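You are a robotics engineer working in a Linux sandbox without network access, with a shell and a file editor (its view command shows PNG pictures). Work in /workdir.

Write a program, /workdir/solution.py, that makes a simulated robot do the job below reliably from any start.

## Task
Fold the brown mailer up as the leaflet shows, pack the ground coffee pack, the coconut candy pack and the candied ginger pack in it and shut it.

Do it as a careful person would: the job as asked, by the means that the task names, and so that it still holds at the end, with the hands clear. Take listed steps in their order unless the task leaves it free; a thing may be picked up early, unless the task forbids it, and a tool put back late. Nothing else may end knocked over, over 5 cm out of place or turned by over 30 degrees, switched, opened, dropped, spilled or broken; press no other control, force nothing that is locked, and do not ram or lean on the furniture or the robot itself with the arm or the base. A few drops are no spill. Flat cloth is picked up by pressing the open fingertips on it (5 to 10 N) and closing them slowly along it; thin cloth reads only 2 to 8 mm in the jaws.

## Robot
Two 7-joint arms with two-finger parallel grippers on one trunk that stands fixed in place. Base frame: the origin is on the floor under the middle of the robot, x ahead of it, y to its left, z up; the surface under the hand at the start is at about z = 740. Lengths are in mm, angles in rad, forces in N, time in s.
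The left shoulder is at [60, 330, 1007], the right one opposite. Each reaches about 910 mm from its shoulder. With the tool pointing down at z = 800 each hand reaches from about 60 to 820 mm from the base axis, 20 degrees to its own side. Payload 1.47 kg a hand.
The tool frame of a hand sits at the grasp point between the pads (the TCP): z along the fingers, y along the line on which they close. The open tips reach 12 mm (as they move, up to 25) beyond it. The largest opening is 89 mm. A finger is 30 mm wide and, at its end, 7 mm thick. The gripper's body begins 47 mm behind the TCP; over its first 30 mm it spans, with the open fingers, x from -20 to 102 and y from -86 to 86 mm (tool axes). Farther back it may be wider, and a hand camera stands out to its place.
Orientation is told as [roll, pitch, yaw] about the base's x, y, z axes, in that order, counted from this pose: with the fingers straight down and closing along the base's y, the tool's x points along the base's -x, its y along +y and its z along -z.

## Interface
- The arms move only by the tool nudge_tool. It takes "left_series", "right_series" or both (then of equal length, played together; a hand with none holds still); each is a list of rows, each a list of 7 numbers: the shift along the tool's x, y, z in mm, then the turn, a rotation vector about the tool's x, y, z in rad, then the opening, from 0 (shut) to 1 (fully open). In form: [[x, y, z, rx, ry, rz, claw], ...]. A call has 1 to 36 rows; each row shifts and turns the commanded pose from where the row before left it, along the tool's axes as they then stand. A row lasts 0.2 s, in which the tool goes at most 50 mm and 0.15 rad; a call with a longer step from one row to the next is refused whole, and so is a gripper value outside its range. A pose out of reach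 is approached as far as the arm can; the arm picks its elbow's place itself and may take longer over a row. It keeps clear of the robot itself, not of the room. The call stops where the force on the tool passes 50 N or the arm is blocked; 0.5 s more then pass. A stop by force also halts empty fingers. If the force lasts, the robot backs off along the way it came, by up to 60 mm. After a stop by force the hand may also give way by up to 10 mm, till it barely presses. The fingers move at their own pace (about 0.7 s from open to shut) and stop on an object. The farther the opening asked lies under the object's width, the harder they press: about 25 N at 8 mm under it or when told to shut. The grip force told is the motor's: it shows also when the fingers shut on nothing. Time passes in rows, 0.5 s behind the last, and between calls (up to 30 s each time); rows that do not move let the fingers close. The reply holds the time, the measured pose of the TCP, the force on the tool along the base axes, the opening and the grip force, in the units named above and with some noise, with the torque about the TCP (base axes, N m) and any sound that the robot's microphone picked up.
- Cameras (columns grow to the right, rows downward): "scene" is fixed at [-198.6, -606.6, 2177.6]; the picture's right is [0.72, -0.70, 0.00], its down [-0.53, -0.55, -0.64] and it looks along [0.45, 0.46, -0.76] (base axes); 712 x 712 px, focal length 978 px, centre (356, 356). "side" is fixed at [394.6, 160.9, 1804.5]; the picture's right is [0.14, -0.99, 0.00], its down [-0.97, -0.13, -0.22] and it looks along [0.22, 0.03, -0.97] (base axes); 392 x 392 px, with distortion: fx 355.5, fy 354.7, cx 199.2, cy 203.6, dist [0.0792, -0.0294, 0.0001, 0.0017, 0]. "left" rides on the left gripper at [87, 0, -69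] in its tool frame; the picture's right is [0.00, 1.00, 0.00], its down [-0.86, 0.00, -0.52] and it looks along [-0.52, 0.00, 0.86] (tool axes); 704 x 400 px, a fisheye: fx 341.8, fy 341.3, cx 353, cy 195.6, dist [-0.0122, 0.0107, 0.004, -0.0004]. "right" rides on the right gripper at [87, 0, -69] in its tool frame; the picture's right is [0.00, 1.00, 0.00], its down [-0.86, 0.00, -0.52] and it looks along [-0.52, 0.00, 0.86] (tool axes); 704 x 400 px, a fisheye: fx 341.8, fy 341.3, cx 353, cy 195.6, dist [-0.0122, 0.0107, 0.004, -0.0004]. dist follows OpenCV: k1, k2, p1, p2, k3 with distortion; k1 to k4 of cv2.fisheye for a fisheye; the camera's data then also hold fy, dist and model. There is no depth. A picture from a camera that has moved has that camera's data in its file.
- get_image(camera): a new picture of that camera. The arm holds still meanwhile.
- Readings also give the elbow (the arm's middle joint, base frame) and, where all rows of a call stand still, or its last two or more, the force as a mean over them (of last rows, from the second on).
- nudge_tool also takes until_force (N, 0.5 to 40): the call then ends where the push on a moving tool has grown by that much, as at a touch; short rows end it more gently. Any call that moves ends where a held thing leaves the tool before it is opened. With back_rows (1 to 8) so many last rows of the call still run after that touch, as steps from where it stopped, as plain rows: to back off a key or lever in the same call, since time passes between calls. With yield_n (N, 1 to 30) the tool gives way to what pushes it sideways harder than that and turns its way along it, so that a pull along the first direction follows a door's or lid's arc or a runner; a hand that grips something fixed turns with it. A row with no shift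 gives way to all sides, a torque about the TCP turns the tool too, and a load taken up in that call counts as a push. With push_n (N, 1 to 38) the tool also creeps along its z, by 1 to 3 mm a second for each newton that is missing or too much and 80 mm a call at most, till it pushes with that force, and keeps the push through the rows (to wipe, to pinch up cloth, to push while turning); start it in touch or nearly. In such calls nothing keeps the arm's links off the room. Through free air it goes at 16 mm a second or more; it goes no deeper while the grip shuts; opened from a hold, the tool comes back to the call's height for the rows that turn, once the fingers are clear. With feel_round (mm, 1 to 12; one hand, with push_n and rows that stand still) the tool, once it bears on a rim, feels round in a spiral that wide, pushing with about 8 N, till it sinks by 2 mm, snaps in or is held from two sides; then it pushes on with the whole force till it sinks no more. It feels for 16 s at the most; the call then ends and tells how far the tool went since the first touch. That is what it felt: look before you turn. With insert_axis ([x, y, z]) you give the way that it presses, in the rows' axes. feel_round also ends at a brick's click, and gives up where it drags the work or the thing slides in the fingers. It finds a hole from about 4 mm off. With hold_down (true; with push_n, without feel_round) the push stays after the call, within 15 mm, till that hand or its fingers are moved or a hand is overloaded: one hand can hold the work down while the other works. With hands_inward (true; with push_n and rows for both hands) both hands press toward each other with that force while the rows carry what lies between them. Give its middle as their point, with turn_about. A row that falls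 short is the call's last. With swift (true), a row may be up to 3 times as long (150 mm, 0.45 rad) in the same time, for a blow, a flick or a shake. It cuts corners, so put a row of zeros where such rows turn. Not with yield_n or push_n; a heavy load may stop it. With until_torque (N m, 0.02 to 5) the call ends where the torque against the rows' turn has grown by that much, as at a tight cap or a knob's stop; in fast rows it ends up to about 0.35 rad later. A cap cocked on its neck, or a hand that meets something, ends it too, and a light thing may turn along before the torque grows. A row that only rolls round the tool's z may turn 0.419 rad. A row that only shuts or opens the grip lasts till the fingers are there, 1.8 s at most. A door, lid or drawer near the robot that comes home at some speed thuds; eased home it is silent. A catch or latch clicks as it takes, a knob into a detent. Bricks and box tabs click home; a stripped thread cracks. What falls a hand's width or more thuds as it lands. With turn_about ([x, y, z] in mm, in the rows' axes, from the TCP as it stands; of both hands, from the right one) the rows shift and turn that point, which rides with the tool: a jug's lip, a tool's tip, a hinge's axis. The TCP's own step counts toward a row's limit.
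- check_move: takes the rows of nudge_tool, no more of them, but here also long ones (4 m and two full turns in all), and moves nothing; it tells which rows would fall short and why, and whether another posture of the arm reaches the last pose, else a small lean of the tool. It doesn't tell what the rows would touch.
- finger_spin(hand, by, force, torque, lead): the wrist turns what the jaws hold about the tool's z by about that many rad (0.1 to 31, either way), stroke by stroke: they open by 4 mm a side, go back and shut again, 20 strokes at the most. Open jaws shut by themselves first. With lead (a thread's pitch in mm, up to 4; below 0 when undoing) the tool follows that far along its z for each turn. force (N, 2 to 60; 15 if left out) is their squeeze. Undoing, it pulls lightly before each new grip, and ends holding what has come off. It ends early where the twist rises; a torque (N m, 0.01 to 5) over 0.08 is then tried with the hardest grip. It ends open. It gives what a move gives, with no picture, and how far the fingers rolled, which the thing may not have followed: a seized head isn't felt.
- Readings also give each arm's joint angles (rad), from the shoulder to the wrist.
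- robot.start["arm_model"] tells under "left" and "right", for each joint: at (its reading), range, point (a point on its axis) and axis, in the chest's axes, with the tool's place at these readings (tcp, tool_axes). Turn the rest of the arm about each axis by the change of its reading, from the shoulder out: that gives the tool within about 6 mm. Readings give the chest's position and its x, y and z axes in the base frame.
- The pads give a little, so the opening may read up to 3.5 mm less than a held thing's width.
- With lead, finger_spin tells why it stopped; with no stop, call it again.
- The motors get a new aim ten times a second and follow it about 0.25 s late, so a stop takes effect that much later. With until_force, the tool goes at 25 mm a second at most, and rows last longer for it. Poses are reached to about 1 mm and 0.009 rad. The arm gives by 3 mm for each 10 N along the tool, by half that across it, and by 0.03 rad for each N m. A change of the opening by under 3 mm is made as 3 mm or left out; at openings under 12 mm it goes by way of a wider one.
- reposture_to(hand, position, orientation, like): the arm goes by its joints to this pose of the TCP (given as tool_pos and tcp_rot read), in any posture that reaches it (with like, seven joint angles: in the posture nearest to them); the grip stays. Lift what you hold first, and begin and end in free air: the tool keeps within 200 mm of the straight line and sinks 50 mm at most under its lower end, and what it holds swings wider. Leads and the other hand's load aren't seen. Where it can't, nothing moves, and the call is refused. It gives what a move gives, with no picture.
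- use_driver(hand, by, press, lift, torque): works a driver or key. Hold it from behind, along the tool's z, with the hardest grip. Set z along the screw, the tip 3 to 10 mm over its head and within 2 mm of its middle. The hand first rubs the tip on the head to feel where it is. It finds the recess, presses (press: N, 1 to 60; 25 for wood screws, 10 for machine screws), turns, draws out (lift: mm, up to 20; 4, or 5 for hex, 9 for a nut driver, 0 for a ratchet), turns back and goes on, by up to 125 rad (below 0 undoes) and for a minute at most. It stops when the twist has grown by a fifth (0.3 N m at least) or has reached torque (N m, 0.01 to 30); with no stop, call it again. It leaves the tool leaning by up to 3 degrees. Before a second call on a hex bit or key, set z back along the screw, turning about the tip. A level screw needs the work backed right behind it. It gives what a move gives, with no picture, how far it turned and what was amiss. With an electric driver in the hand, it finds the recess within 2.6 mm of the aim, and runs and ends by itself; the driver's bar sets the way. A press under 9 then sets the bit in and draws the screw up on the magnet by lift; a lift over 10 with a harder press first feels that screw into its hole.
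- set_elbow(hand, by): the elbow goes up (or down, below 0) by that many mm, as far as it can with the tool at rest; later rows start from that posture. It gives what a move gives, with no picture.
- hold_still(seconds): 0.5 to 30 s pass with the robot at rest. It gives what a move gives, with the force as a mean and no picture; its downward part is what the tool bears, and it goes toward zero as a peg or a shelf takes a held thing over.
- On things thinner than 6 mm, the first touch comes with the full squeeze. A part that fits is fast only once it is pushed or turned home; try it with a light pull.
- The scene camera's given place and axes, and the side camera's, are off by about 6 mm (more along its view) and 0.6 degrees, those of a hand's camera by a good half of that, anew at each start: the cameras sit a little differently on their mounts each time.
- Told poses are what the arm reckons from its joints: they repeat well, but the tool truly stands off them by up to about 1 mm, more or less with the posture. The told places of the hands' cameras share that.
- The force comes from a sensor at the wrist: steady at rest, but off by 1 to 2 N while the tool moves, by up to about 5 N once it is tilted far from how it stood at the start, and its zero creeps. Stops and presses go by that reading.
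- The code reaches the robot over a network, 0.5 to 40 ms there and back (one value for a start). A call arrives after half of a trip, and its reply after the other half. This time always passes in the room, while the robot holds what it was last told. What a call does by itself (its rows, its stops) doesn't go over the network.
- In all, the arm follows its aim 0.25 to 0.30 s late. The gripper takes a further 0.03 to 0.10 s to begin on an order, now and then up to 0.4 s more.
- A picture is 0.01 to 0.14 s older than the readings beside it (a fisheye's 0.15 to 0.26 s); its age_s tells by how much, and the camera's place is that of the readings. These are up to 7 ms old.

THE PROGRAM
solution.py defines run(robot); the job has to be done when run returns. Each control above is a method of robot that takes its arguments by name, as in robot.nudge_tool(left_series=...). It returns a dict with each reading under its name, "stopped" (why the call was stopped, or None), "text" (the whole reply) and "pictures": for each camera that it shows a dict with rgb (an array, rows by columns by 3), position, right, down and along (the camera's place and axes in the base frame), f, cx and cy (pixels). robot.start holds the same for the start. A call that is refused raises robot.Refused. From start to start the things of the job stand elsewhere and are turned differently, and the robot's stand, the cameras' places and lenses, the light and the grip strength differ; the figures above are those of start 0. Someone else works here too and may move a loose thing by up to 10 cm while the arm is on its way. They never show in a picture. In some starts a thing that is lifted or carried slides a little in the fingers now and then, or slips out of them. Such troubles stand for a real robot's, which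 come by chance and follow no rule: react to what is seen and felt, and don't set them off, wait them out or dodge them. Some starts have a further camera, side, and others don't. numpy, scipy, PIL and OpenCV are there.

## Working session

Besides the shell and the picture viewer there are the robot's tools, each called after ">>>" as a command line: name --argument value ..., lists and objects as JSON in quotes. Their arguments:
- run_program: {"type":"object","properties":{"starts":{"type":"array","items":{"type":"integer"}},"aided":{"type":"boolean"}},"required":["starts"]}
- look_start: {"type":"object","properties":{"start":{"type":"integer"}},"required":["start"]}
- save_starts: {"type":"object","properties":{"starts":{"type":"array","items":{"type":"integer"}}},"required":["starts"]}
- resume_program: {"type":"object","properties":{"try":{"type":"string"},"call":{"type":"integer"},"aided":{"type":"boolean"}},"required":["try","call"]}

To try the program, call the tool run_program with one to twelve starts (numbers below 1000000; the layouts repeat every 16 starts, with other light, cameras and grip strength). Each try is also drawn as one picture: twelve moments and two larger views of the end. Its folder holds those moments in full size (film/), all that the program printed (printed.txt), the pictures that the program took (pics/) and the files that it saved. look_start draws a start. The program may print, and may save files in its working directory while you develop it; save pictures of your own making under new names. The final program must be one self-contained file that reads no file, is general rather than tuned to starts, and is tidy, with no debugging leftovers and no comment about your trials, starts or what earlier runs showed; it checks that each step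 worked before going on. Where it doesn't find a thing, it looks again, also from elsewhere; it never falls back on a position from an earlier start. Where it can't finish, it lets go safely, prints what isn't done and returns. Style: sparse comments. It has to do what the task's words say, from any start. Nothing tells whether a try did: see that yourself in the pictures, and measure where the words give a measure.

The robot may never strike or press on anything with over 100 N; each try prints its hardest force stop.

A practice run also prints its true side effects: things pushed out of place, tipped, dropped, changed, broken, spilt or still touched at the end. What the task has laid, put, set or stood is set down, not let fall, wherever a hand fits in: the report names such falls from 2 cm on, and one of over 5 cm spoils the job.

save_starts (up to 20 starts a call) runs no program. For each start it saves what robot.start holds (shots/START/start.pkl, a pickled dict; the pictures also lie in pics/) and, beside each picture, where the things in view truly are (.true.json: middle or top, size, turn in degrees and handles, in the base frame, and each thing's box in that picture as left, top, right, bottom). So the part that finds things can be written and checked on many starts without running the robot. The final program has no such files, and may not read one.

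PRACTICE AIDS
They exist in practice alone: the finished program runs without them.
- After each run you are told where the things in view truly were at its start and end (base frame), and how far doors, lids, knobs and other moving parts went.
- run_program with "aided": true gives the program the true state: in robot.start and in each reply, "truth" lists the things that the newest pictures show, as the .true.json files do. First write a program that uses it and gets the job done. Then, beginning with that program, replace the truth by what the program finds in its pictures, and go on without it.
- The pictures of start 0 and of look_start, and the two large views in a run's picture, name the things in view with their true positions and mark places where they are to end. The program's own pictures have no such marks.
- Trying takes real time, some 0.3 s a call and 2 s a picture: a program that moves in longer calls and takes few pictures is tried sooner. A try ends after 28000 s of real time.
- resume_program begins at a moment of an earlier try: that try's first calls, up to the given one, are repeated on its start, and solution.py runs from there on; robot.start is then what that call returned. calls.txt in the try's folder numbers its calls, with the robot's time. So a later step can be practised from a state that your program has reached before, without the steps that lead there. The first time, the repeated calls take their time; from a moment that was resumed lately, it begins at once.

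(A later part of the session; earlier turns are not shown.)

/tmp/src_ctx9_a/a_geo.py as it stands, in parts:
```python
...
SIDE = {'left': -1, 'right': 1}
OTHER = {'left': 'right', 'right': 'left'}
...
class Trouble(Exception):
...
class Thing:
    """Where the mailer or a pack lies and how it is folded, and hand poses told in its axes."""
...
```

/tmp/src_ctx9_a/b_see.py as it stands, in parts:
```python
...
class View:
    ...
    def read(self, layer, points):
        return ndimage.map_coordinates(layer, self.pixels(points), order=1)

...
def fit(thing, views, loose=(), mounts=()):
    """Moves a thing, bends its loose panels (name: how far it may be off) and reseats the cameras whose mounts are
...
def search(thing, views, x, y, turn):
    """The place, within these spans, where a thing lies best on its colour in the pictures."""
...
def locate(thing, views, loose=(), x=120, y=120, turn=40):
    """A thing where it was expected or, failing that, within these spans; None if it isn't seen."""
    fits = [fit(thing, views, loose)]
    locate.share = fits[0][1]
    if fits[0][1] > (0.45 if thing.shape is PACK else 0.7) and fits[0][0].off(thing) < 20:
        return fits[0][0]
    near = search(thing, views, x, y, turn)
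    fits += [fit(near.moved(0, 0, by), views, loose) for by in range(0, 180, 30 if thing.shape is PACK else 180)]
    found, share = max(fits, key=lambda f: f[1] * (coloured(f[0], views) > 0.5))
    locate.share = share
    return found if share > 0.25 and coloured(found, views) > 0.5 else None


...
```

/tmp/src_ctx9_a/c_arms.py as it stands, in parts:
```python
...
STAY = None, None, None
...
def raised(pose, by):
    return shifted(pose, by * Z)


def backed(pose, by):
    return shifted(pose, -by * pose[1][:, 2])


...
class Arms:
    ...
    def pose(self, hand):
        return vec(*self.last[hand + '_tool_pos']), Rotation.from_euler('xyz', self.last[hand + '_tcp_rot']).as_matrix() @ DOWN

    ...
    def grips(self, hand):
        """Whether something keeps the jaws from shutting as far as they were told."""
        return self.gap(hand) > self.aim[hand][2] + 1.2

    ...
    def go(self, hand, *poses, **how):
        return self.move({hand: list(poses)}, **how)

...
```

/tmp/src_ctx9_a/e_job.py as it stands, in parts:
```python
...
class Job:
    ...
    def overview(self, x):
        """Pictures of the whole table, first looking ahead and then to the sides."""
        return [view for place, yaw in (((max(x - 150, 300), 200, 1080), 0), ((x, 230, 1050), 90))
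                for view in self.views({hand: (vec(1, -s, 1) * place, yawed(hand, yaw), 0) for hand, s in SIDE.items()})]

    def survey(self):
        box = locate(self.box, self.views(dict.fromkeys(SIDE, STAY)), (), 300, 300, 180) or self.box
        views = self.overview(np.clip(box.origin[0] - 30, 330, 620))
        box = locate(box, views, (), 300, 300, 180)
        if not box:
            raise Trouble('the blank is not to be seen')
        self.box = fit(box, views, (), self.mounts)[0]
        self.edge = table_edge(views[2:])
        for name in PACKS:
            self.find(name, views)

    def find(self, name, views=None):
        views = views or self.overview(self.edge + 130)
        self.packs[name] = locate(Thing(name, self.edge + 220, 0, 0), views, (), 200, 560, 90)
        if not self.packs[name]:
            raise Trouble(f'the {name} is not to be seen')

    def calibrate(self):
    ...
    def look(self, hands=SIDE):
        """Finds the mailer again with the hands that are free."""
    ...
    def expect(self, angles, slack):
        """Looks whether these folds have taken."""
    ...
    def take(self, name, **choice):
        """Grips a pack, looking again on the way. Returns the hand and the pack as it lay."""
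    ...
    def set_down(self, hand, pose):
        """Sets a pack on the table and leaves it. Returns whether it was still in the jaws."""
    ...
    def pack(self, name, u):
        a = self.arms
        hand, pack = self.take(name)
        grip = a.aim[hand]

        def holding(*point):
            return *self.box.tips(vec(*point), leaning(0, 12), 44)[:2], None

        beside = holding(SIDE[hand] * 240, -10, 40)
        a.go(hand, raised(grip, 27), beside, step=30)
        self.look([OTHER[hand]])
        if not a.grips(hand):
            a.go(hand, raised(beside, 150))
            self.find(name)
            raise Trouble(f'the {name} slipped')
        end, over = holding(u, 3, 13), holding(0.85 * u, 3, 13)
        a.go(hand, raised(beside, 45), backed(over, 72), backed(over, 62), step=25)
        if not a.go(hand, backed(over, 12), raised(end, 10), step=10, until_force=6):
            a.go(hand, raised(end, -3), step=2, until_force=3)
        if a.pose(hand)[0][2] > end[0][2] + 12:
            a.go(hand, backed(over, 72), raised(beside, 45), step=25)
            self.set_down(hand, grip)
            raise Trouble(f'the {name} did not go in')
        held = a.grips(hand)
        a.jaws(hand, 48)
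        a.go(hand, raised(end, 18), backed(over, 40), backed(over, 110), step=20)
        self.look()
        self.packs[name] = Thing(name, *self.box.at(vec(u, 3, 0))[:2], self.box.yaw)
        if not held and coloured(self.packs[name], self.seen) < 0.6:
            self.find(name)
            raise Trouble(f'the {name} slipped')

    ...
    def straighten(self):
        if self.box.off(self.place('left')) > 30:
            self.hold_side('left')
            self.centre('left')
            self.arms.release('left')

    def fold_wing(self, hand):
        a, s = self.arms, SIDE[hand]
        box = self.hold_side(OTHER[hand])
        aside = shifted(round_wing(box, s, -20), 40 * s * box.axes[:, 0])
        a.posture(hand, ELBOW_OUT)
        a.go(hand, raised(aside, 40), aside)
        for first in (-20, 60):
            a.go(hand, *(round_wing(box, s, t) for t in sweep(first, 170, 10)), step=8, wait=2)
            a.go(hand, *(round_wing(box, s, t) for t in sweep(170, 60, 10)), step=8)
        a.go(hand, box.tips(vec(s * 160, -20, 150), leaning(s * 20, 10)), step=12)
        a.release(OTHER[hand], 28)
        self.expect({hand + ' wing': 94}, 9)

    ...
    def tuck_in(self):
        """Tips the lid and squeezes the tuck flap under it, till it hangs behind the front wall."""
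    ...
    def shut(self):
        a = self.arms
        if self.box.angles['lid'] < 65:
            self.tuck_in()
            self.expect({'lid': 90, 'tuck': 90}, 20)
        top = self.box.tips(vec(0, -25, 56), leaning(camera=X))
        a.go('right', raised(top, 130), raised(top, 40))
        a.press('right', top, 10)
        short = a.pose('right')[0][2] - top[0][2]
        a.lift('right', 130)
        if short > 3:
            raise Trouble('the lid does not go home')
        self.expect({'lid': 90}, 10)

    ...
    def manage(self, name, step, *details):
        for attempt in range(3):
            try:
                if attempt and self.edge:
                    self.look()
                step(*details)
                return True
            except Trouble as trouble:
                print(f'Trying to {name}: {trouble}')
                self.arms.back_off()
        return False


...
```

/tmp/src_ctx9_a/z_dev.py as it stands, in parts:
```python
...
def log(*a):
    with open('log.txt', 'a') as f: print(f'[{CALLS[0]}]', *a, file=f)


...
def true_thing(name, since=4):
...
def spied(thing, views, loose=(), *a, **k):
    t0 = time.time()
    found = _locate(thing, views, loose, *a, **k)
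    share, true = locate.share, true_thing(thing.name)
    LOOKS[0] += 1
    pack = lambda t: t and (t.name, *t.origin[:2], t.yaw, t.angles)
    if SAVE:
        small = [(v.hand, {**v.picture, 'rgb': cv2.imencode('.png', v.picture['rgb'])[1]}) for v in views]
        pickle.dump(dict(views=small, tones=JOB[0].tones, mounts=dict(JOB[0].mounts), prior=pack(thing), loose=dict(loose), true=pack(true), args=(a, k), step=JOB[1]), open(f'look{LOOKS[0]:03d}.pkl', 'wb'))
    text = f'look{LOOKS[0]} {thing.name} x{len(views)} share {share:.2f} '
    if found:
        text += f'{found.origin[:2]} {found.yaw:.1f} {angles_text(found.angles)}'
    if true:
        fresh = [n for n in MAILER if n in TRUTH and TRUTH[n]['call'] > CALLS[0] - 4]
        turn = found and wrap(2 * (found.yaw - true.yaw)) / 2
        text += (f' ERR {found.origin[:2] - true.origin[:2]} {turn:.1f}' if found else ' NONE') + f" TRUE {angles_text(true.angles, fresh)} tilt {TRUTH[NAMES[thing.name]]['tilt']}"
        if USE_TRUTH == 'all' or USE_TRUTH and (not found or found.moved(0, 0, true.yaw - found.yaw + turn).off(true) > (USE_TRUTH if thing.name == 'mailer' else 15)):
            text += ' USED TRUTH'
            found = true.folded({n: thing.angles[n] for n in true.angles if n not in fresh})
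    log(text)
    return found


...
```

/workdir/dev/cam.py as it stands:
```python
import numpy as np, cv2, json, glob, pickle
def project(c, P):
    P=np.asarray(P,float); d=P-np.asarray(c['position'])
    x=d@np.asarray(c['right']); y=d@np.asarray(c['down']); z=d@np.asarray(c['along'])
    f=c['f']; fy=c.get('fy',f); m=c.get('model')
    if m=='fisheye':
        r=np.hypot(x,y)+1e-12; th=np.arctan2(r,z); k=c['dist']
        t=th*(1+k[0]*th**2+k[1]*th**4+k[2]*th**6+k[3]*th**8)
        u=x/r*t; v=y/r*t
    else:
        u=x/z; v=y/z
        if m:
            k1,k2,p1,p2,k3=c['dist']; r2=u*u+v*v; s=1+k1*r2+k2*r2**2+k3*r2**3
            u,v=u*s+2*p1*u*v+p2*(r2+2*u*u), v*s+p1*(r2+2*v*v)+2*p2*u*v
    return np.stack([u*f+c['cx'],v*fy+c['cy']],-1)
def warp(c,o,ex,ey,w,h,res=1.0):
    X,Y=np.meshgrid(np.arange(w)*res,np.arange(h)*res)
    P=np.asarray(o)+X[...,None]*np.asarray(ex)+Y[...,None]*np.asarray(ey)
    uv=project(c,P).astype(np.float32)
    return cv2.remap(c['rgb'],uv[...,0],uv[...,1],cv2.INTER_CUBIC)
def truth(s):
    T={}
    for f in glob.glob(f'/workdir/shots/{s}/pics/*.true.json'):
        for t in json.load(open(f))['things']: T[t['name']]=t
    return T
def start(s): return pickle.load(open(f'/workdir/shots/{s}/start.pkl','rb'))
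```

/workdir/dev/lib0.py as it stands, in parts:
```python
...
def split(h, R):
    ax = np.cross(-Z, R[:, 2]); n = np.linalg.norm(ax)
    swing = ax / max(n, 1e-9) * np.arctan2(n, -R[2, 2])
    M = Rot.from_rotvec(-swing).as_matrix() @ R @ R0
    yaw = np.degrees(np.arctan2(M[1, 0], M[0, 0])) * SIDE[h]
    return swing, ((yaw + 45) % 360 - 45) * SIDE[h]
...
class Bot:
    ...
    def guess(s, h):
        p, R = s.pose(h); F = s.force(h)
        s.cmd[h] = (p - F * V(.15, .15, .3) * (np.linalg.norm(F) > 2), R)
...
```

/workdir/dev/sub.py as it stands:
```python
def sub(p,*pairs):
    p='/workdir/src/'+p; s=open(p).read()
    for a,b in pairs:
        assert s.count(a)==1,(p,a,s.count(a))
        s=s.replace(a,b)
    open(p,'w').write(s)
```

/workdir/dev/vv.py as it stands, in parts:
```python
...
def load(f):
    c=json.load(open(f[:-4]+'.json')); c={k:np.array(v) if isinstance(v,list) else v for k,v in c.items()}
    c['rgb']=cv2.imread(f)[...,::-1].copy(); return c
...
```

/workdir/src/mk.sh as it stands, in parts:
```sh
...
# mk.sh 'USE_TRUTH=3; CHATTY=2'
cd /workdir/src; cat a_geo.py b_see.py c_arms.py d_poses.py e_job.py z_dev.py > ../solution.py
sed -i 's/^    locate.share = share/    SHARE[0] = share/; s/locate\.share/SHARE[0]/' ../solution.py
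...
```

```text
truly, parts that move: brown mailer left front ear turns from 90 (shut) to 0 (open) degrees: -0 at the start, -12.1 to 157.2 on the way, 89.4 at the end; brown mailer left wall top turns from 90 (shut) to 0 (open) degrees: -0 at the start, -0.2 to 98.8 on the way, 94.8 at the end; brown mailer left inner wall turns from 90 (shut) to 0 (open) degrees: 0 at the start, 0 to 110.1 on the way, 84.4 at the end; brown mailer left outer wall turns from 90 (shut) to 0 (open) degrees: -0 at the start, -0.1 to 90.5 on the way, 89.5 at the end; brown mailer front wall turns from 90 (shut) to 0 (open) degrees: 0 at the start, 0 to 140.5 on the way, 89.2 at the end; brown mailer right front ear turns from 90 (shut) to 0 (open) degrees: -0 at the start, -12.1 to 159.7 on the way, 89.4 at the end; brown mailer right inner wall turns from 90 (shut) to 0 (open) degrees: 0 at the start, 0 to 110.8 on the way, 85.9 at the end; brown mailer right wall top turns from 90 (shut) to 0 (open) degrees: 0 at the start, 0 to 99 on the way, 93.3 at the end
The mailer is packed and shut.

start 46: the program ran to its end; ended at 1124 s after 619 calls; force stops 0; side effects: none; picture: runs/063_start46/film.png
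truly, at the start (base frame, mm): brown mailer middle [459.0, -26.0, 741.0], turned -96.0 degrees; ground coffee pack middle [480.0, 271.0, 751.0], turned 76.0 degrees; brown mailer inside top [463.0, -27.0, 743.0], turned -96.0 degrees; coconut candy pack middle [561.0, -276.0, 751.0], turned -162.0 degrees; candied ginger pack middle [761.0, -184.0, 751.0], turned 12.0 degrees; brown mailer left wall top middle [474.0, 133.0, 741.0], turned to 0.0 degrees (shut 90.0, open 0.0); brown mailer left outer wall middle [472.0, 103.0, 741.0], turned to -0.0 degrees (shut 90.0, open 0.0); brown mailer left inner wall middle [477.0, 162.0, 741.0], turned to 0.0 degrees (shut 90.0, open 0.0); brown mailer left front ear middle [395.0, 103.0, 741.0], turned to -0.0 degrees (shut 90.0, open 0.0); brown mailer left back ear middle [547.0, 88.0, 741.0], turned to 0.0 degrees (shut 90.0, open 0.0); brown mailer front wall middle [381.0, -19.0, 741.0], turned to -0.0 degrees (shut 90.0, open 0.0); brown mailer right inner wall middle [440.0, -214.0, 741.0], turned to 0.0 degrees (shut 90.0, open 0.0); brown mailer back wall middle [537.0, -34.0, 741.0], turned to -0.0 degrees (shut 90.0, open 0.0); brown mailer left lid wing middle [624.0, 69.0, 741.0], turned to 0.0 degrees (shut 90.0, open 0.0); brown mailer right wall top middle [443.0, -185.0, 741.0], turned to 0.0 degrees (shut 90.0, open 0.0); brown mailer right back ear middle [523.0, -155.0, 741.0], turned to 0.0 degrees (shut 90.0, open 0.0)
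truly, at the end (base frame, mm): brown mailer middle [489.0, -7.0, 741.0], turned -90.0 degrees; ground coffee pack middle [494.0, 52.0, 754.0], turned -91.0 degrees; brown mailer inside top [493.0, -7.0, 743.0], turned -90.0 degrees; coconut candy pack middle [493.0, -68.0, 754.0], turned -90.0 degrees; candied ginger pack middle [495.0, -8.0, 754.0], turned 90.0 degrees; brown mailer right wall top middle [489.0, -108.0, 794.0], turned to 92.9 degrees (shut 90.0, open 0.0); brown mailer left wall top middle [490.0, 93.0, 794.0], turned to 91.3 degrees (shut 90.0, open 0.0); brown mailer right front ear middle [459.0, -107.0, 767.0], turned to 89.4 degrees (shut 90.0, open 0.0); brown mailer left front ear middle [460.0, 93.0, 767.0], turned to 89.4 degrees (shut 90.0, open 0.0); brown mailer right outer wall middle [489.0, -111.0, 768.0], turned to 89.5 degrees (shut 90.0, open 0.0); brown mailer right lid wing middle [490.0, -98.0, 773.0], turned to 95.0 degrees (shut 90.0, open 0.0); brown mailer left outer wall middle [490.0, 96.0, 768.0], turned to 89.5 degrees (shut 90.0, open 0.0); brown mailer right inner wall middle [489.0, -104.0, 768.0], turned to 86.3 degrees (shut 90.0, open 0.0); brown mailer left lid wing middle [491.0, 83.0, 773.0], turned to 95.6 degrees (shut 90.0, open 0.0); brown mailer left inner wall middle [490.0, 89.0, 769.0], turned to 88.0 degrees (shut 90.0, open 0.0); brown mailer right back ear middle [517.0, -108.0, 766.0], turned to 89.4 degrees (shut 90.0, open 0.0)
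truly, parts that move: brown mailer left wall top turns from 90 (shut) to 0 (open) degrees: 0 at the start, -0.2 to 98.9 on the way, 91.3 at the end; brown mailer left outer wall turns from 90 (shut) to 0 (open) degrees: -0 at the start, -0 to 90.5 on the way, 89.5 at the end; brown mailer left inner wall turns from 90 (shut) to 0 (open) degrees: 0 at the start, 0 to 109.6 on the way, 88 at the end; brown mailer left front ear turns from 90 (shut) to 0 (open) degrees: -0 at the start, -7.9 to 160.9 on the way, 89.4 at the end; brown mailer left back ear turns from 90 (shut) to 0 (open) degrees: 0 at the start, -8.2 to 151.1 on the way, 89.4 at the end; brown mailer front wall turns from 90 (shut) to 0 (open) degrees: -0 at the start, -0 to 138.5 on the way, 89.3 at the end; brown mailer right inner wall turns from 90 (shut) to 0 (open) degrees: 0 at the start, 0 to 110.6 on the way, 86.3 at the end; brown mailer back wall turns from 90 (shut) to 0 (open) degrees: -0 at the start, -0 to 140 on the way, 91.2 at the end
The mailer is packed and shut.
```

```bash
cd /workdir; rm -rf src_063; cp -r src src_063; for d in runs/063_start*; do echo -n "${d: -2}: "; grep "  truth" $d/log.txt | tail -1 | sed 's/.*truth//; s/ [lr][fb]e=[0-9]*//g; s/ [lr][oti]=[0-9]*//g' | cut -c1-170; done; grep -H "TROUBLE\|REFUSED\|out of reach\|thud" runs/063_start*/log.txt | cut -c16-190; grep -h "hardest" runs/063_start*/log.txt | grep -o "hardest press[^']*" | grep -o "[0-9]* N" | sort -n | tail -3
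```

```text
32:  [535.   3.] -88.4 f=89 b=91 l=92 t=88 lw=96 rw=95 [('cof', -56, 2, 13, 0), ('coc', 54, 4, 13, 0), ('gin', 0, 4, 13, 0)]
33:  [488.  -9.] -90.6 f=89 b=91 l=91 t=88 lw=96 rw=89 [('cof', -54, 5, 13, 0), ('coc', 55, 4, 13, 1), ('gin', 1, 5, 13, 0)]
35:  [588.  -8.] -88.9 f=89 b=91 l=92 t=88 lw=95 rw=96 [('cof', -55, 5, 14, 0), ('coc', 55, 3, 14, 0), ('gin', 0, 4, 14, 1)]
37:  [533.  -6.] -90.0 f=89 b=91 l=91 t=88 lw=96 rw=95 [('cof', -58, 6, 14, 0), ('coc', 56, 6, 14, 1), ('gin', 1, 8, 14, 0)]
38:  [622.   -6.7] -90.6 f=89 b=91 l=91 t=88 lw=95 rw=96 [('cof', -56, 6, 14, 0), ('coc', 58, 4, 14, 1), ('gin', 0, 4, 14, 2)]
39:  [530.  -7.] -90.0 f=89 b=91 l=91 t=88 lw=95 rw=96 [('cof', -56, 8, 14, -1), ('coc', 59, 5, 14, 1), ('gin', 0, 6, 14, 0)]
40:  [534.   -4.3] -90.0 f=89 b=91 l=91 t=88 lw=95 rw=95 [('cof', -57, 3, 14, 0), ('coc', 55, 5, 14, 0), ('gin', 0, 6, 14, 0)]
41:  [491.7  -3. ] -90.2 f=89 b=91 l=92 t=88 lw=96 rw=98 [('cof', -57, 6, 14, 0), ('coc', 56, 5, 14, 0), ('gin', 1, 5, 14, 0)]
42:  [587.  -16.3] -91.1 f=89 b=91 l=92 t=88 lw=90 rw=96 [('cof', -57, 5, 14, 0), ('coc', 56, 4, 14, 0), ('gin', 1, 4, 14, 2)]
43:  [491.   -5.3] -90.0 f=89 b=91 l=92 t=88 lw=96 rw=96 [('cof', -56, 7, 14, 0), ('coc', 56, 2, 14, 0), ('gin', 1, 5, 14, 0)]
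45:  [539.7  -9.7] -89.8 f=89 b=91 l=91 t=88 lw=96 rw=96 [('cof', -55, 6, 14, 1), ('coc', 55, 6, 14, 1), ('gin', 0, 4, 14, 0)]
46:  [489.3  -7.3] -90.2 f=89 b=91 l=92 t=88 lw=96 rw=95 [('cof', -59, 4, 14, -1), ('coc', 60, 3, 14, 0), ('gin', 0, 5, 14, 0)]
2/log.txt:[448] TROUBLE the coconut pack slipped ['pack:905']
5/log.txt:[4]   note: ['right hand out of reach, approached as far as the arm can: row 10 (row 10: joint 7 at its end (1 is at the shoulder); short by 35.0 mm and 0.105 rad)']
0/log.txt:[4]   note: ['right hand out of reach, approached as far as the arm can: row 8 (row 8: joint 7 at its end (1 is at the shoulder); short by 4.0 mm and 0.052 rad)']
1/log.txt:[579] TROUBLE the right wing stands at 78 degrees only ['fold_wing:1143', 'expect:832']
3/log.txt:[470] TROUBLE the coffee pack slipped ['pack:905']
3/log.txt:[636] REFUSED reposture_to it found no way there; nothing moved
6/log.txt:[4]   note: ['right hand out of reach, approached as far as the arm can: row 8 (row 8: joint 7 at its end (1 is at the shoulder); short by 2.0 mm and 0.087 rad)']
```

View /workdir/runs/063_start41/film.png

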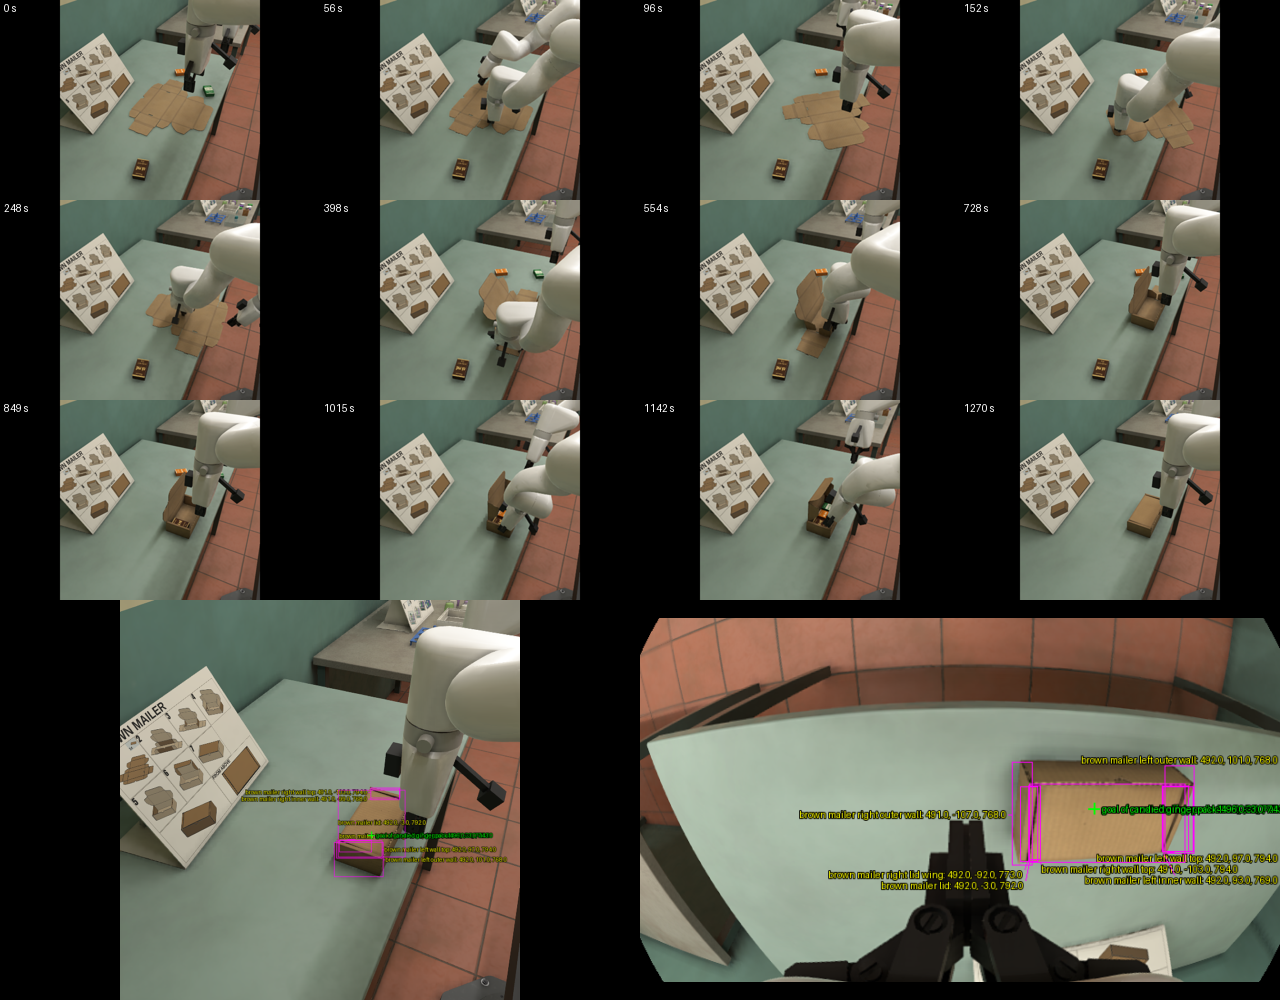

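```bash
cd /workdir; ls runs/063_start41/film | head -20; python3 - <<'EOF'
import cv2,glob
import numpy as np
f=sorted(glob.glob('/workdir/runs/063_start41/film/*'))
im=cv2.imread('/workdir/start0/pics/000_scene.png'); print(im.shape)
im2=cv2.imread(f[0]); print(f[0],im2.shape)
EOF
```

```text
00_0s.png
01_56s.png
02_96s.png
03_152s.png
04_248s.png
05_398s.png
06_554s.png
07_728s.png
08_849s.png
09_1015s.png
10_1142s.png
11_1270s.png
(712, 712, 3)
/workdir/runs/063_start41/film/00_0s.png (400, 640, 3)
```

```bash
cd /workdir; python3 - <<'EOF'
import cv2,glob
import numpy as np
best=[]
for f in glob.glob('/workdir/shots/*/pics/*scene.png')[:20]+['/workdir/start0/pics/000_scene.png']:
    pass
im=cv2.imread('/workdir/runs/063_start41/film/11_1270s.png')
a=cv2.resize(im[50:290,110:290],None,fx=4,fy=4,interpolation=cv2.INTER_CUBIC)
im=cv2.imread('/workdir/start0/pics/000_side.png'); print(im.shape)
cv2.imwrite('/tmp/m.png',a)
EOF
ls /tmp/*leaf* /workdir/*leaf* /workdir/dev/*leaf* 2>/dev/null
```

```text
(392, 392, 3)
```

View /tmp/m.png

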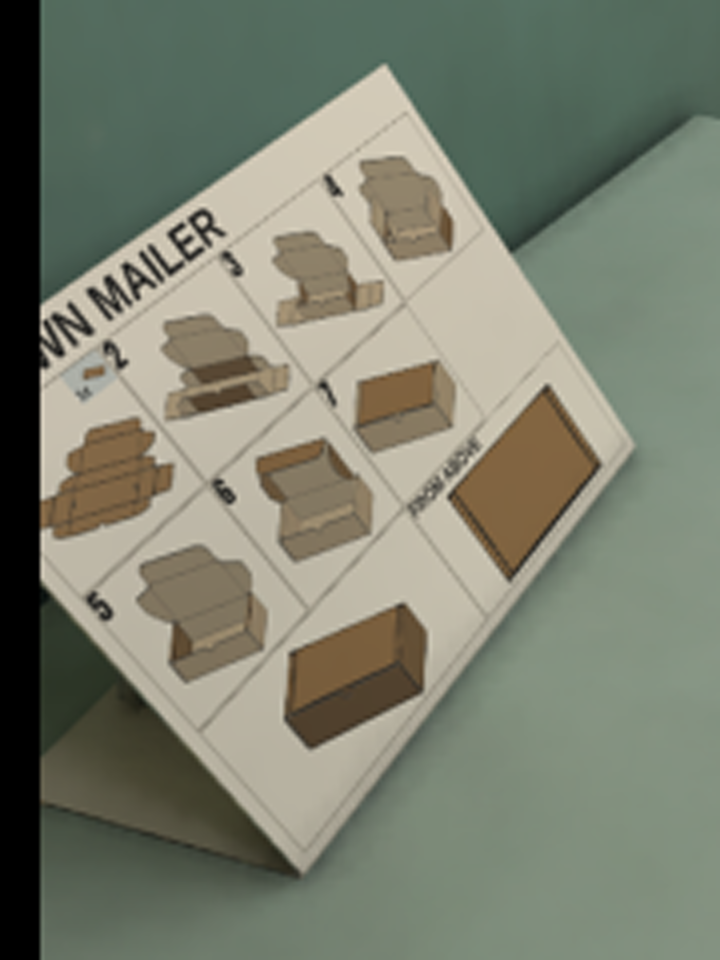

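```bash
cd /workdir/dev; cat > t3.py <<'EOF'
from vv import *
import re,os
for d in sorted(glob.glob('/workdir/runs/063_start*')+glob.glob('/workdir/runs/056_start*')):
    out=[]; last={}
    for f in sorted(glob.glob(d+'/look*.pkl')):
        L=pickle.load(open(f,'rb'))
        if not L['true'] or L['step']=='find the things': continue
        p,t=Thing(*L['prior']),Thing(*L['true'])
        dist=np.linalg.norm(p.origin-t.origin)
        if dist>22 and not L['args'][0] and dist<400: out.append(f"{os.path.basename(f)[4:7]} {p.name[:3]} {dist:.0f} {L['step'][:16]}")
    print(os.path.basename(d),'; '.join(out)[:300])
EOF
python3 t3.py; cd ..; grep -h "bend .* wing" runs/063_start*/log.txt | awk '{printf "%s/%s ", $5,$9}'; echo; python3 - <<'EOF'
import re,glob,numpy as np
E=[]
for f in glob.glob('/workdir/runs/063_start*/log.txt'):
    step=''
    for l in open(f):
        if '=====' in l: step=l.split('=====')[1].split(' t=')[0].strip()
        m=re.search(r'look\d+ (\w+).* x(\d) share (\S+) .*ERR \[\s*(\S+)\s+(\S+?)\s*\] (\S+)',l)
        if m: E.append((m.group(1),step,float(m.group(3)),np.hypot(float(m.group(4)),float(m.group(5))),abs(float(m.group(6))),f[-10:-8]))
        elif 'NONE' in l: print(f[-10:-8],step,l[:70].strip())
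import collections
G=collections.defaultdict(list)
for n,s,sh,e,y,st in E: G[(n if n=='mailer' else 'pack',re.sub('coffee|coconut|ginger','x',s))].append((sh,e,y))
for k,v in G.items():
    v=np.array(v); print(k,len(v),'share min %.2f'%v[:,0].min(),'err max %.1f'%v[:,1].max(),'yaw %.1f'%v[:,2].max())
EOF
```

```text
056_start16 037 gin 93 put the ginger p; 048 mai 48 shut the lid; 050 mai 207 shut the lid
056_start17 
056_start18 
056_start19 
056_start20 
056_start21 013 mai 28 bring the blank ; 050 mai 162 shut the lid; 051 mai 75 shut the lid
056_start24 
056_start26 010 mai 31 bring the blank 
056_start27 
056_start28 
056_start30 050 mai 160 shut the lid; 051 mai 72 shut the lid
056_start31 010 mai 40 bring the blank ; 036 coc 75 put the coconut 
063_start32 
063_start33 039 gin 83 put the ginger p
063_start35 
063_start37 009 mai 27 bring the blank 
063_start38 010 mai 31 bring the blank 
063_start39 
063_start40 
063_start41 009 mai 29 bring the blank 
063_start42 010 mai 33 bring the blank 
063_start43 045 gin 56 put the ginger p
063_start45 
063_start46 
94/95.7 94/95.1 94/96.5 94/86.4 94/95.2 94/95.9 94/96.5 94/94.8 94/94.9 94/95.8 94/94.9 94/96.4 94/95.2 94/95.3 94/95.8 81/76.4 94/98.1 94/87.9 94/96.1 94/95.9 94/95.8 94/96.1 94/95.9 94/95.7 94/95.1 
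39 find the things [10] look1 mailer x2 share 0.14  NONE TRUE  tilt 0
('mailer', 'find the things') 23 share min 0.40 err max 10.7 yaw 1.2
('pack', 'find the things') 36 share min 0.62 err max 6.4 yaw 4.7
('pack', 'set the x pack aside') 27 share min 0.34 err max 8.1 yaw 1.3
('mailer', 'bring the blank to the edge') 37 share min 0.74 err max 3.5 yaw 0.5
('mailer', 'set up the cameras') 12 share min 0.77 err max 3.3 yaw 0.4
('mailer', 'crease the back wall') 49 share min 0.65 err max 6.5 yaw 0.7
('mailer', 'fold the front wall') 36 share min 0.69 err max 2.3 yaw 0.6
('mailer', 'fold the back wall') 24 share min 0.90 err max 2.0 yaw 0.6
('mailer', 'fold the left ears') 36 share min 0.76 err max 3.4 yaw 0.7
('mailer', 'fold the right ears') 36 share min 0.70 err max 3.5 yaw 0.5
('mailer', 'fold the left side') 36 share min 0.61 err max 2.9 yaw 0.5
('mailer', 'fold the right side') 36 share min 0.75 err max 3.2 yaw 1.0
('pack', 'put the x pack in') 44 share min 0.69 err max 3.1 yaw 1.8
('mailer', 'put the x pack in') 76 share min 0.68 err max 3.3 yaw 0.8
('mailer', 'fold the left wing') 24 share min 0.60 err max 5.5 yaw 0.8
('mailer', 'fold the right wing') 27 share min 0.77 err max 2.5 yaw 0.8
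('mailer', 'crease the tuck flap') 24 share min 0.72 err max 2.7 yaw 2.0
('mailer', 'shut the lid') 36 share min 0.75 err max 2.9 yaw 1.1
```

```bash
cd /workdir/dev; cat > e1.py <<'EOF'
from sub import sub
sub('e_job.py',
("""        box = locate(self.box, self.views(dict.fromkeys(SIDE, STAY)), (), 300, 300, 180) or self.box
        views = self.overview(np.clip(box.origin[0] - 30, 330, 620))
        box = locate(box, views, (), 300, 300, 180)
        if not box:
            raise Trouble('the blank is not to be seen')
""","""        guess = locate(self.box, self.views(dict.fromkeys(SIDE, STAY)), (), 300, 300, 180) or self.box
        for back in (30, 150, -90):
            views = self.overview(np.clip(guess.origin[0] - back, 330, 620))
            box = locate(guess, views, (), 300, 300, 180)
            if box:
                break
        else:
            raise Trouble('the blank is not to be seen')
"""),
("""        views = views or self.overview(self.edge + 130)
        self.packs[name] = locate(Thing(name, self.edge + 220, 0, 0), views, (), 200, 560, 90)
        if not self.packs[name]:
            raise Trouble(f'the {name} is not to be seen')
""","""        for ahead in (130, 200, 60):
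            pack = locate(Thing(name, self.edge + 220, 0, 0), views or self.overview(self.edge + ahead), (), 200, 560, 90)
            if pack:
                self.packs[name] = pack
                return
            views = None
        raise Trouble(f'the {name} is not to be seen')
"""),
("""        hand, pack = self.take(name)
        grip = a.aim[hand]
""","""        hand, _ = self.take(name)
        grip = a.aim[hand]
"""),
("""        a.go(hand, raised(grip, 27), beside, step=30)
        self.look([OTHER[hand]])
        if not a.grips(hand):
            a.go(hand, raised(beside, 150))
            self.find(name)
            raise Trouble(f'the {name} slipped')
        end, over = holding(u, 3, 13), holding(0.85 * u, 3, 13)
        a.go(hand, raised(beside, 45), backed(over, 72), backed(over, 62), step=25)
        if not a.go(hand, backed(over, 12), raised(end, 10), step=10, until_force=6):
            a.go(hand, raised(end, -3), step=2, until_force=3)
        if a.pose(hand)[0][2] > end[0][2] + 12:
            a.go(hand, backed(over, 72), raised(beside, 45), step=25)
            self.set_down(hand, grip)
            raise Trouble(f'the {name} did not go in')
""","""        try:
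            a.go(hand, raised(grip, 27), beside, step=30)
            self.look([OTHER[hand]])
            if not a.grips(hand):
                a.go(hand, raised(beside, 150))
                self.find(name)
                raise Trouble(f'the {name} slipped')
            end, over = holding(u, 3, 13), holding(0.85 * u, 3, 13)
            a.go(hand, raised(beside, 45), backed(over, 72), backed(over, 62), step=25)
            if not a.go(hand, backed(over, 12), raised(end, 10), step=10, until_force=6):
                a.go(hand, raised(end, -3), step=2, until_force=3)
            if a.pose(hand)[0][2] > end[0][2] + 12:
                raise Trouble(f'the {name} did not go in')
        except Trouble:
            if a.grips(hand):
                a.go(hand, backed(a.aim[hand], beside[0][2] + 45 - a.aim[hand][0][2]), raised(beside, 45), step=25)
                self.set_down(hand, grip)
            raise
"""),
("self.expect({hand + ' wing': 94}, 9)","self.expect({hand + ' wing': 94}, 7)"),
("""        if self.box.angles['lid'] < 65:
            self.tuck_in()
""","""        if self.box.angles['lid'] < 65:
            self.straighten()
            self.tuck_in()
"""),
("for attempt in range(3):","for attempt in range(5):"),
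)
sub('b_see.py',("    locate.share = fits[0][1]\n",""),("    locate.share = share\n",""))
sub('z_dev.py',("share, true = locate.share, true_thing(thing.name)","share, true = fit(found, views, ())[1] if found else 0, true_thing(thing.name)"))
EOF
python3 e1.py; cd ..; cat > src/final.sh <<'EOF'
#!/bin/bash
cd /workdir/src; cat a_geo.py b_see.py c_arms.py d_poses.py e_job.py > ../solution.py; python3 -m py_compile ../solution.py && echo ok
EOF
chmod +x src/final.sh; src/final.sh; python3 -m pyflakes solution.py 2>&1 | head; python3 - <<'EOF'
import ast,re,collections
s=open('/workdir/solution.py').read(); t=ast.parse(s)
names=[n.name for n in ast.walk(t) if isinstance(n,(ast.FunctionDef,ast.ClassDef))]+[x.id for n in t.body if isinstance(n,ast.Assign) for x in ast.walk(n.targets[0]) if isinstance(x,ast.Name)]
print('unused',[n for n in names if len(re.findall(r'\b'+n+r'\b',s))<2])
for f in ast.walk(t):
    if isinstance(f,ast.FunctionDef):
        st={x.id for x in ast.walk(f) if isinstance(x,ast.Name) and isinstance(x.ctx,ast.Store)}|{a.arg for a in f.args.args}
        ld={x.id for x in ast.walk(f) if isinstance(x,ast.Name) and isinstance(x.ctx,ast.Load)}
        if st-ld-{'_','self'}: print(f.name,st-ld)
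print(len(s.splitlines()),'lines; longest',max(map(len,s.splitlines())), sum(len(l)>125 for l in s.splitlines()))
EOF
python3 dev/mock.py 430 2>&1 | grep -v "J7" | head
```

```text
ok
python3.13: No module named pyflakes
unused ['run']
1249 lines; longest 133 6
#### edge 430.0 y 0
  crease the back wall   r fast 41 in reach_under_front
  fold the left side     l SHELF 42 curl_side [ 160  540 1193]
```

```bash
cd /workdir; src/final.sh; grep -c "truth\|pickle\|open(" solution.py; md5sum solution.py; cp solution.py /workdir/final_v1.py
```

```text
ok
0
4b48aaea010f4ff5ff1649f94efd52c0  solution.py
```

>>> run_program --starts '[1008,1009,1010,1011,1012,1013,1014,1016,1017,1018,1020,1023]'

```text
start 1008: the program ran to its end; ended at 116 s after 98 calls; force stops 0; side effects: none; picture: runs/064_start1008/film.png
truly, at the start (base frame, mm): brown mailer middle [550.0, 61.0, 741.0], turned -67.0 degrees; ground coffee pack middle [597.0, 452.0, 751.0], turned 20.0 degrees; brown mailer inside top [553.0, 63.0, 743.0], turned -67.0 degrees; coconut candy pack middle [620.0, -225.0, 751.0], turned -167.0 degrees; candied ginger pack middle [812.0, -37.0, 751.0], turned 159.0 degrees; brown mailer left inner wall middle [476.0, 235.0, 741.0], turned to 0.0 degrees (shut 90.0, open 0.0); brown mailer left wall top middle [487.0, 208.0, 741.0], turned to -0.0 degrees (shut 90.0, open 0.0); brown mailer left front ear middle [431.0, 143.0, 741.0], turned to -0.0 degrees (shut 90.0, open 0.0); brown mailer left outer wall middle [499.0, 181.0, 741.0], turned to -0.0 degrees (shut 90.0, open 0.0); brown mailer right front ear middle [527.0, -81.0, 741.0], turned to -0.0 degrees (shut 90.0, open 0.0); brown mailer left back ear middle [572.0, 203.0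, 741.0], turned to 0.0 degrees (shut 90.0, open 0.0); brown mailer front wall middle [478.0, 31.0, 741.0], turned to 0.0 degrees (shut 90.0, open 0.0); brown mailer right wall top middle [612.0, -86.0, 741.0], turned to 0.0 degrees (shut 90.0, open 0.0); brown mailer right inner wall middle [624.0, -113.0, 741.0], turned to 0.0 degrees (shut 90.0, open 0.0); brown mailer right outer wall middle [601.0, -59.0, 741.0], turned to -0.0 degrees (shut 90.0, open 0.0); brown mailer left lid wing middle [649.0, 224.0, 741.0], turned to 0.0 degrees (shut 90.0, open 0.0)
truly, at the end (base frame, mm): brown mailer middle [550.0, 61.0, 741.0], turned -67.0 degrees; ground coffee pack middle [597.0, 452.0, 751.0], turned 20.0 degrees; brown mailer inside top [553.0, 63.0, 743.0], turned -67.0 degrees; coconut candy pack middle [501.0, -421.0, 751.0], turned -168.0 degrees; candied ginger pack middle [865.0, -108.0, 751.0], turned 163.0 degrees; brown mailer left inner wall middle [476.0, 235.0, 741.0], turned to 0.0 degrees (shut 90.0, open 0.0); brown mailer right front ear middle [527.0, -81.0, 741.0], turned to -0.0 degrees (shut 90.0, open 0.0); brown mailer left wall top middle [487.0, 208.0, 741.0], turned to -0.0 degrees (shut 90.0, open 0.0); brown mailer left outer wall middle [499.0, 181.0, 741.0], turned to -0.0 degrees (shut 90.0, open 0.0); brown mailer left back ear middle [572.0, 203.0, 741.0], turned to 0.0 degrees (shut 90.0, open 0.0); brown mailer right outer wall middle [601.0, -59.0, 741.0], turned to -0.0 degrees (shut 90.0, open 0.0); brown mailer front wall middle [478.0, 31.0, 741.0], turned to 0.0 degrees (shut 90.0, open 0.0); brown mailer left front ear middle [431.0, 143.0, 741.0], turned to -0.0 degrees (shut 90.0, open 0.0); brown mailer right wall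 top middle [612.0, -86.0, 741.0], turned to 0.0 degrees (shut 90.0, open 0.0); brown mailer right inner wall middle [624.0, -113.0, 741.0], turned to 0.0 degrees (shut 90.0, open 0.0); brown mailer left lid wing middle [649.0, 224.0, 741.0], turned to 0.0 degrees (shut 90.0, open 0.0)
truly, parts that move: brown mailer left inner wall turns from 90 (shut) to 0 (open) degrees: 0 at the start, 0 to 0 on the way, 0 at the end; brown mailer left wall top turns from 90 (shut) to 0 (open) degrees: -0 at the start, -0 to -0 on the way, -0 at the end; brown mailer left front ear turns from 90 (shut) to 0 (open) degrees: -0 at the start, -0 to -0 on the way, -0 at the end; brown mailer left outer wall turns from 90 (shut) to 0 (open) degrees: -0 at the start, -0 to -0 on the way, -0 at the end; brown mailer right front ear turns from 90 (shut) to 0 (open) degrees: -0 at the start, -0 to -0 on the way, -0 at the end; brown mailer left back ear turns from 90 (shut) to 0 (open) degrees: 0 at the start, 0 to 0 on the way, 0 at the end; brown mailer front wall turns from 90 (shut) to 0 (open) degrees: 0 at the start, 0 to 0 on the way, 0 at the end; brown mailer right wall top turns from 90 (shut) to 0 (open) degrees: 0 at the start, 0 to 0 on the way, 0 at the end
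Trying to set the ginger pack aside: the ginger pack lies out of reach
Trying to set the ginger pack aside: the ginger pack lies out of reach
Trying to set the ginger pack aside: the ginger pack lies out of reach
Trying to set the ginger pack aside: the ginger pack lies out of reach
Trying to set the ginger pack aside: the ginger pack lies out of reach
Not done: set the ginger pack aside, bring the blank to the edge, set up the cameras, crease the back wall, fold the front wall, fold the back wall, fold the left ears, fold the right ears, fold the left side, fold the right side, set the mailer straight, put the coffee pack in, put the coconut pack in, put the ginger pack in, fold the left wing, fold the right wing, crease the tuck flap, shut the lid

start 1009: the program ran to its end; ended at 1092 s after 582 calls; force stops 0; side effects: none; picture: runs/064_start1009/film.png
truly, at the start (base frame, mm): brown mailer middle [334.0, -13.0, 741.0], turned -78.0 degrees; ground coffee pack middle [422.0, 334.0, 751.0], turned 89.0 degrees; brown mailer inside top [338.0, -12.0, 743.0], turned -78.0 degrees; coconut candy pack middle [641.0, -224.0, 751.0], turned 40.0 degrees; candied ginger pack middle [380.0, -297.0, 751.0], turned -35.0 degrees; brown mailer left lid wing middle [463.0, 128.0, 741.0], turned to 0.0 degrees (shut 90.0, open 0.0); brown mailer left back ear middle [384.0, 123.0, 741.0], turned to 0.0 degrees (shut 90.0, open 0.0); brown mailer lid middle [485.0, 19.0, 741.0], turned to -0.0 degrees (shut 90.0, open 0.0); brown mailer back wall middle [411.0, 3.0, 741.0], turned to -0.0 degrees (shut 90.0, open 0.0); brown mailer tuck flap middle [557.0, 34.0, 741.0], turned to -0.0 degrees (shut 90.0, open 0.0); brown mailer left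 outer wall middle [307.0, 114.0, 741.0], turned to -0.0 degrees (shut 90.0, open 0.0); brown mailer left wall top middle [301.0, 144.0, 741.0], turned to 0.0 degrees (shut 90.0, open 0.0); brown mailer left inner wall middle [295.0, 172.0, 741.0], turned to 0.0 degrees (shut 90.0, open 0.0); brown mailer right lid wing middle [509.0, -89.0, 741.0], turned to 0.0 degrees (shut 90.0, open 0.0); brown mailer right inner wall middle [373.0, -198.0, 741.0], turned to 0.0 degrees (shut 90.0, open 0.0); brown mailer right back ear middle [435.0, -117.0, 741.0], turned to 0.0 degrees (shut 90.0, open 0.0)
truly, at the end (base frame, mm): brown mailer middle [493.0, -5.0, 741.0], turned -90.0 degrees; ground coffee pack middle [497.0, 52.0, 754.0], turned -90.0 degrees; brown mailer inside top [497.0, -5.0, 743.0], turned -90.0 degrees; coconut candy pack middle [496.0, -62.0, 754.0], turned 90.0 degrees; candied ginger pack middle [498.0, -5.0, 754.0], turned 89.0 degrees; brown mailer left wall top middle [493.0, 96.0, 794.0], turned to 93.3 degrees (shut 90.0, open 0.0); brown mailer right wall top middle [492.0, -105.0, 794.0], turned to 93.1 degrees (shut 90.0, open 0.0); brown mailer left front ear middle [464.0, 96.0, 767.0], turned to 89.4 degrees (shut 90.0, open 0.0); brown mailer right front ear middle [463.0, -105.0, 767.0], turned to 89.4 degrees (shut 90.0, open 0.0); brown mailer left outer wall middle [493.0, 99.0, 768.0], turned to 89.5 degrees (shut 90.0, open 0.0); brown mailer left lid wing middle [494.0, 85.0, 773.0], turned to 95.6 degrees (shut 90.0, open 0.0); brown mailer right outer wall middle [492.0, -108.0, 768.0], turned to 89.5 degrees (shut 90.0, open 0.0); brown mailer right lid wing middle [493.0, -95.0, 773.0], turned to 95.4 degrees (shut 90.0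, open 0.0); brown mailer left inner wall middle [493.0, 92.0, 768.0], turned to 86.0 degrees (shut 90.0, open 0.0); brown mailer right inner wall middle [492.0, -101.0, 768.0], turned to 86.1 degrees (shut 90.0, open 0.0); brown mailer left back ear middle [522.0, 95.0, 766.0], turned to 89.4 degrees (shut 90.0, open 0.0)
truly, parts that move: brown mailer left lid wing turns from 90 (shut) to 0 (open) degrees: 0 at the start, 0 to 163.9 on the way, 95.6 at the end; brown mailer left back ear turns from 90 (shut) to 0 (open) degrees: 0 at the start, -13.5 to 158.1 on the way, 89.4 at the end; brown mailer lid turns from 90 (shut) to 0 (open) degrees: -0 at the start, -12.5 to 91.4 on the way, 91.4 at the end; brown mailer back wall turns from 90 (shut) to 0 (open) degrees: -0 at the start, -0 to 142.5 on the way, 91.3 at the end; brown mailer tuck flap turns from 90 (shut) to 0 (open) degrees: -0 at the start, -0.2 to 114.2 on the way, 88.1 at the end; brown mailer left outer wall turns from 90 (shut) to 0 (open) degrees: -0 at the start, -0 to 90.5 on the way, 89.5 at the end; brown mailer left wall top turns from 90 (shut) to 0 (open) degrees: 0 at the start, -0.2 to 99 on the way, 93.3 at the end; brown mailer left inner wall turns from 90 (shut) to 0 (open) degrees: 0 at the start, 0 to 110.7 on the way, 86 at the end
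The mailer is packed and shut.

start 1010: the program ran to its end; ended at 1165 s after 648 calls; force stops 0; side effects: none; picture: runs/064_start1010/film.png
truly, at the start (base frame, mm): brown mailer middle [614.0, 119.0, 741.0], turned -80.0 degrees; ground coffee pack middle [720.0, 360.0, 751.0], turned 70.0 degrees; brown mailer inside top [618.0, 120.0, 743.0], turned -80.0 degrees; coconut candy pack middle [668.0, -252.0, 751.0], turned 176.0 degrees; candied ginger pack middle [650.0, -348.0, 751.0], turned -26.0 degrees; brown mailer right front ear middle [561.0, -15.0, 741.0], turned to -0.0 degrees (shut 90.0, open 0.0); brown mailer front wall middle [538.0, 105.0, 741.0], turned to 0.0 degrees (shut 90.0, open 0.0); brown mailer left front ear middle [517.0, 226.0, 741.0], turned to -0.0 degrees (shut 90.0, open 0.0); brown mailer right inner wall middle [648.0, -67.0, 741.0], turned to 0.0 degrees (shut 90.0, open 0.0); brown mailer right wall top middle [643.0, -39.0, 741.0], turned to 0.0 degrees (shut 90.0, open 0.0); brown mailer right outer wall middle [638.0, -9.0, 741.0], turned to -0.0 degrees (shut 90.0, open 0.0); brown mailer left outer wall middle [591.0, 247.0, 741.0], turned to -0.0 degrees (shut 90.0, open 0.0); brown mailer left wall top middle [586.0, 276.0, 741.0], turned to -0.0 degrees (shut 90.0, open 0.0); brown mailer left inner wall middle [581.0, 305.0, 741.0], turned to 0.0 degrees (shut 90.0, open 0.0); brown mailer right back ear middle [712.0, 12.0, 741.0], turned to 0.0 degrees (shut 90.0, open 0.0)
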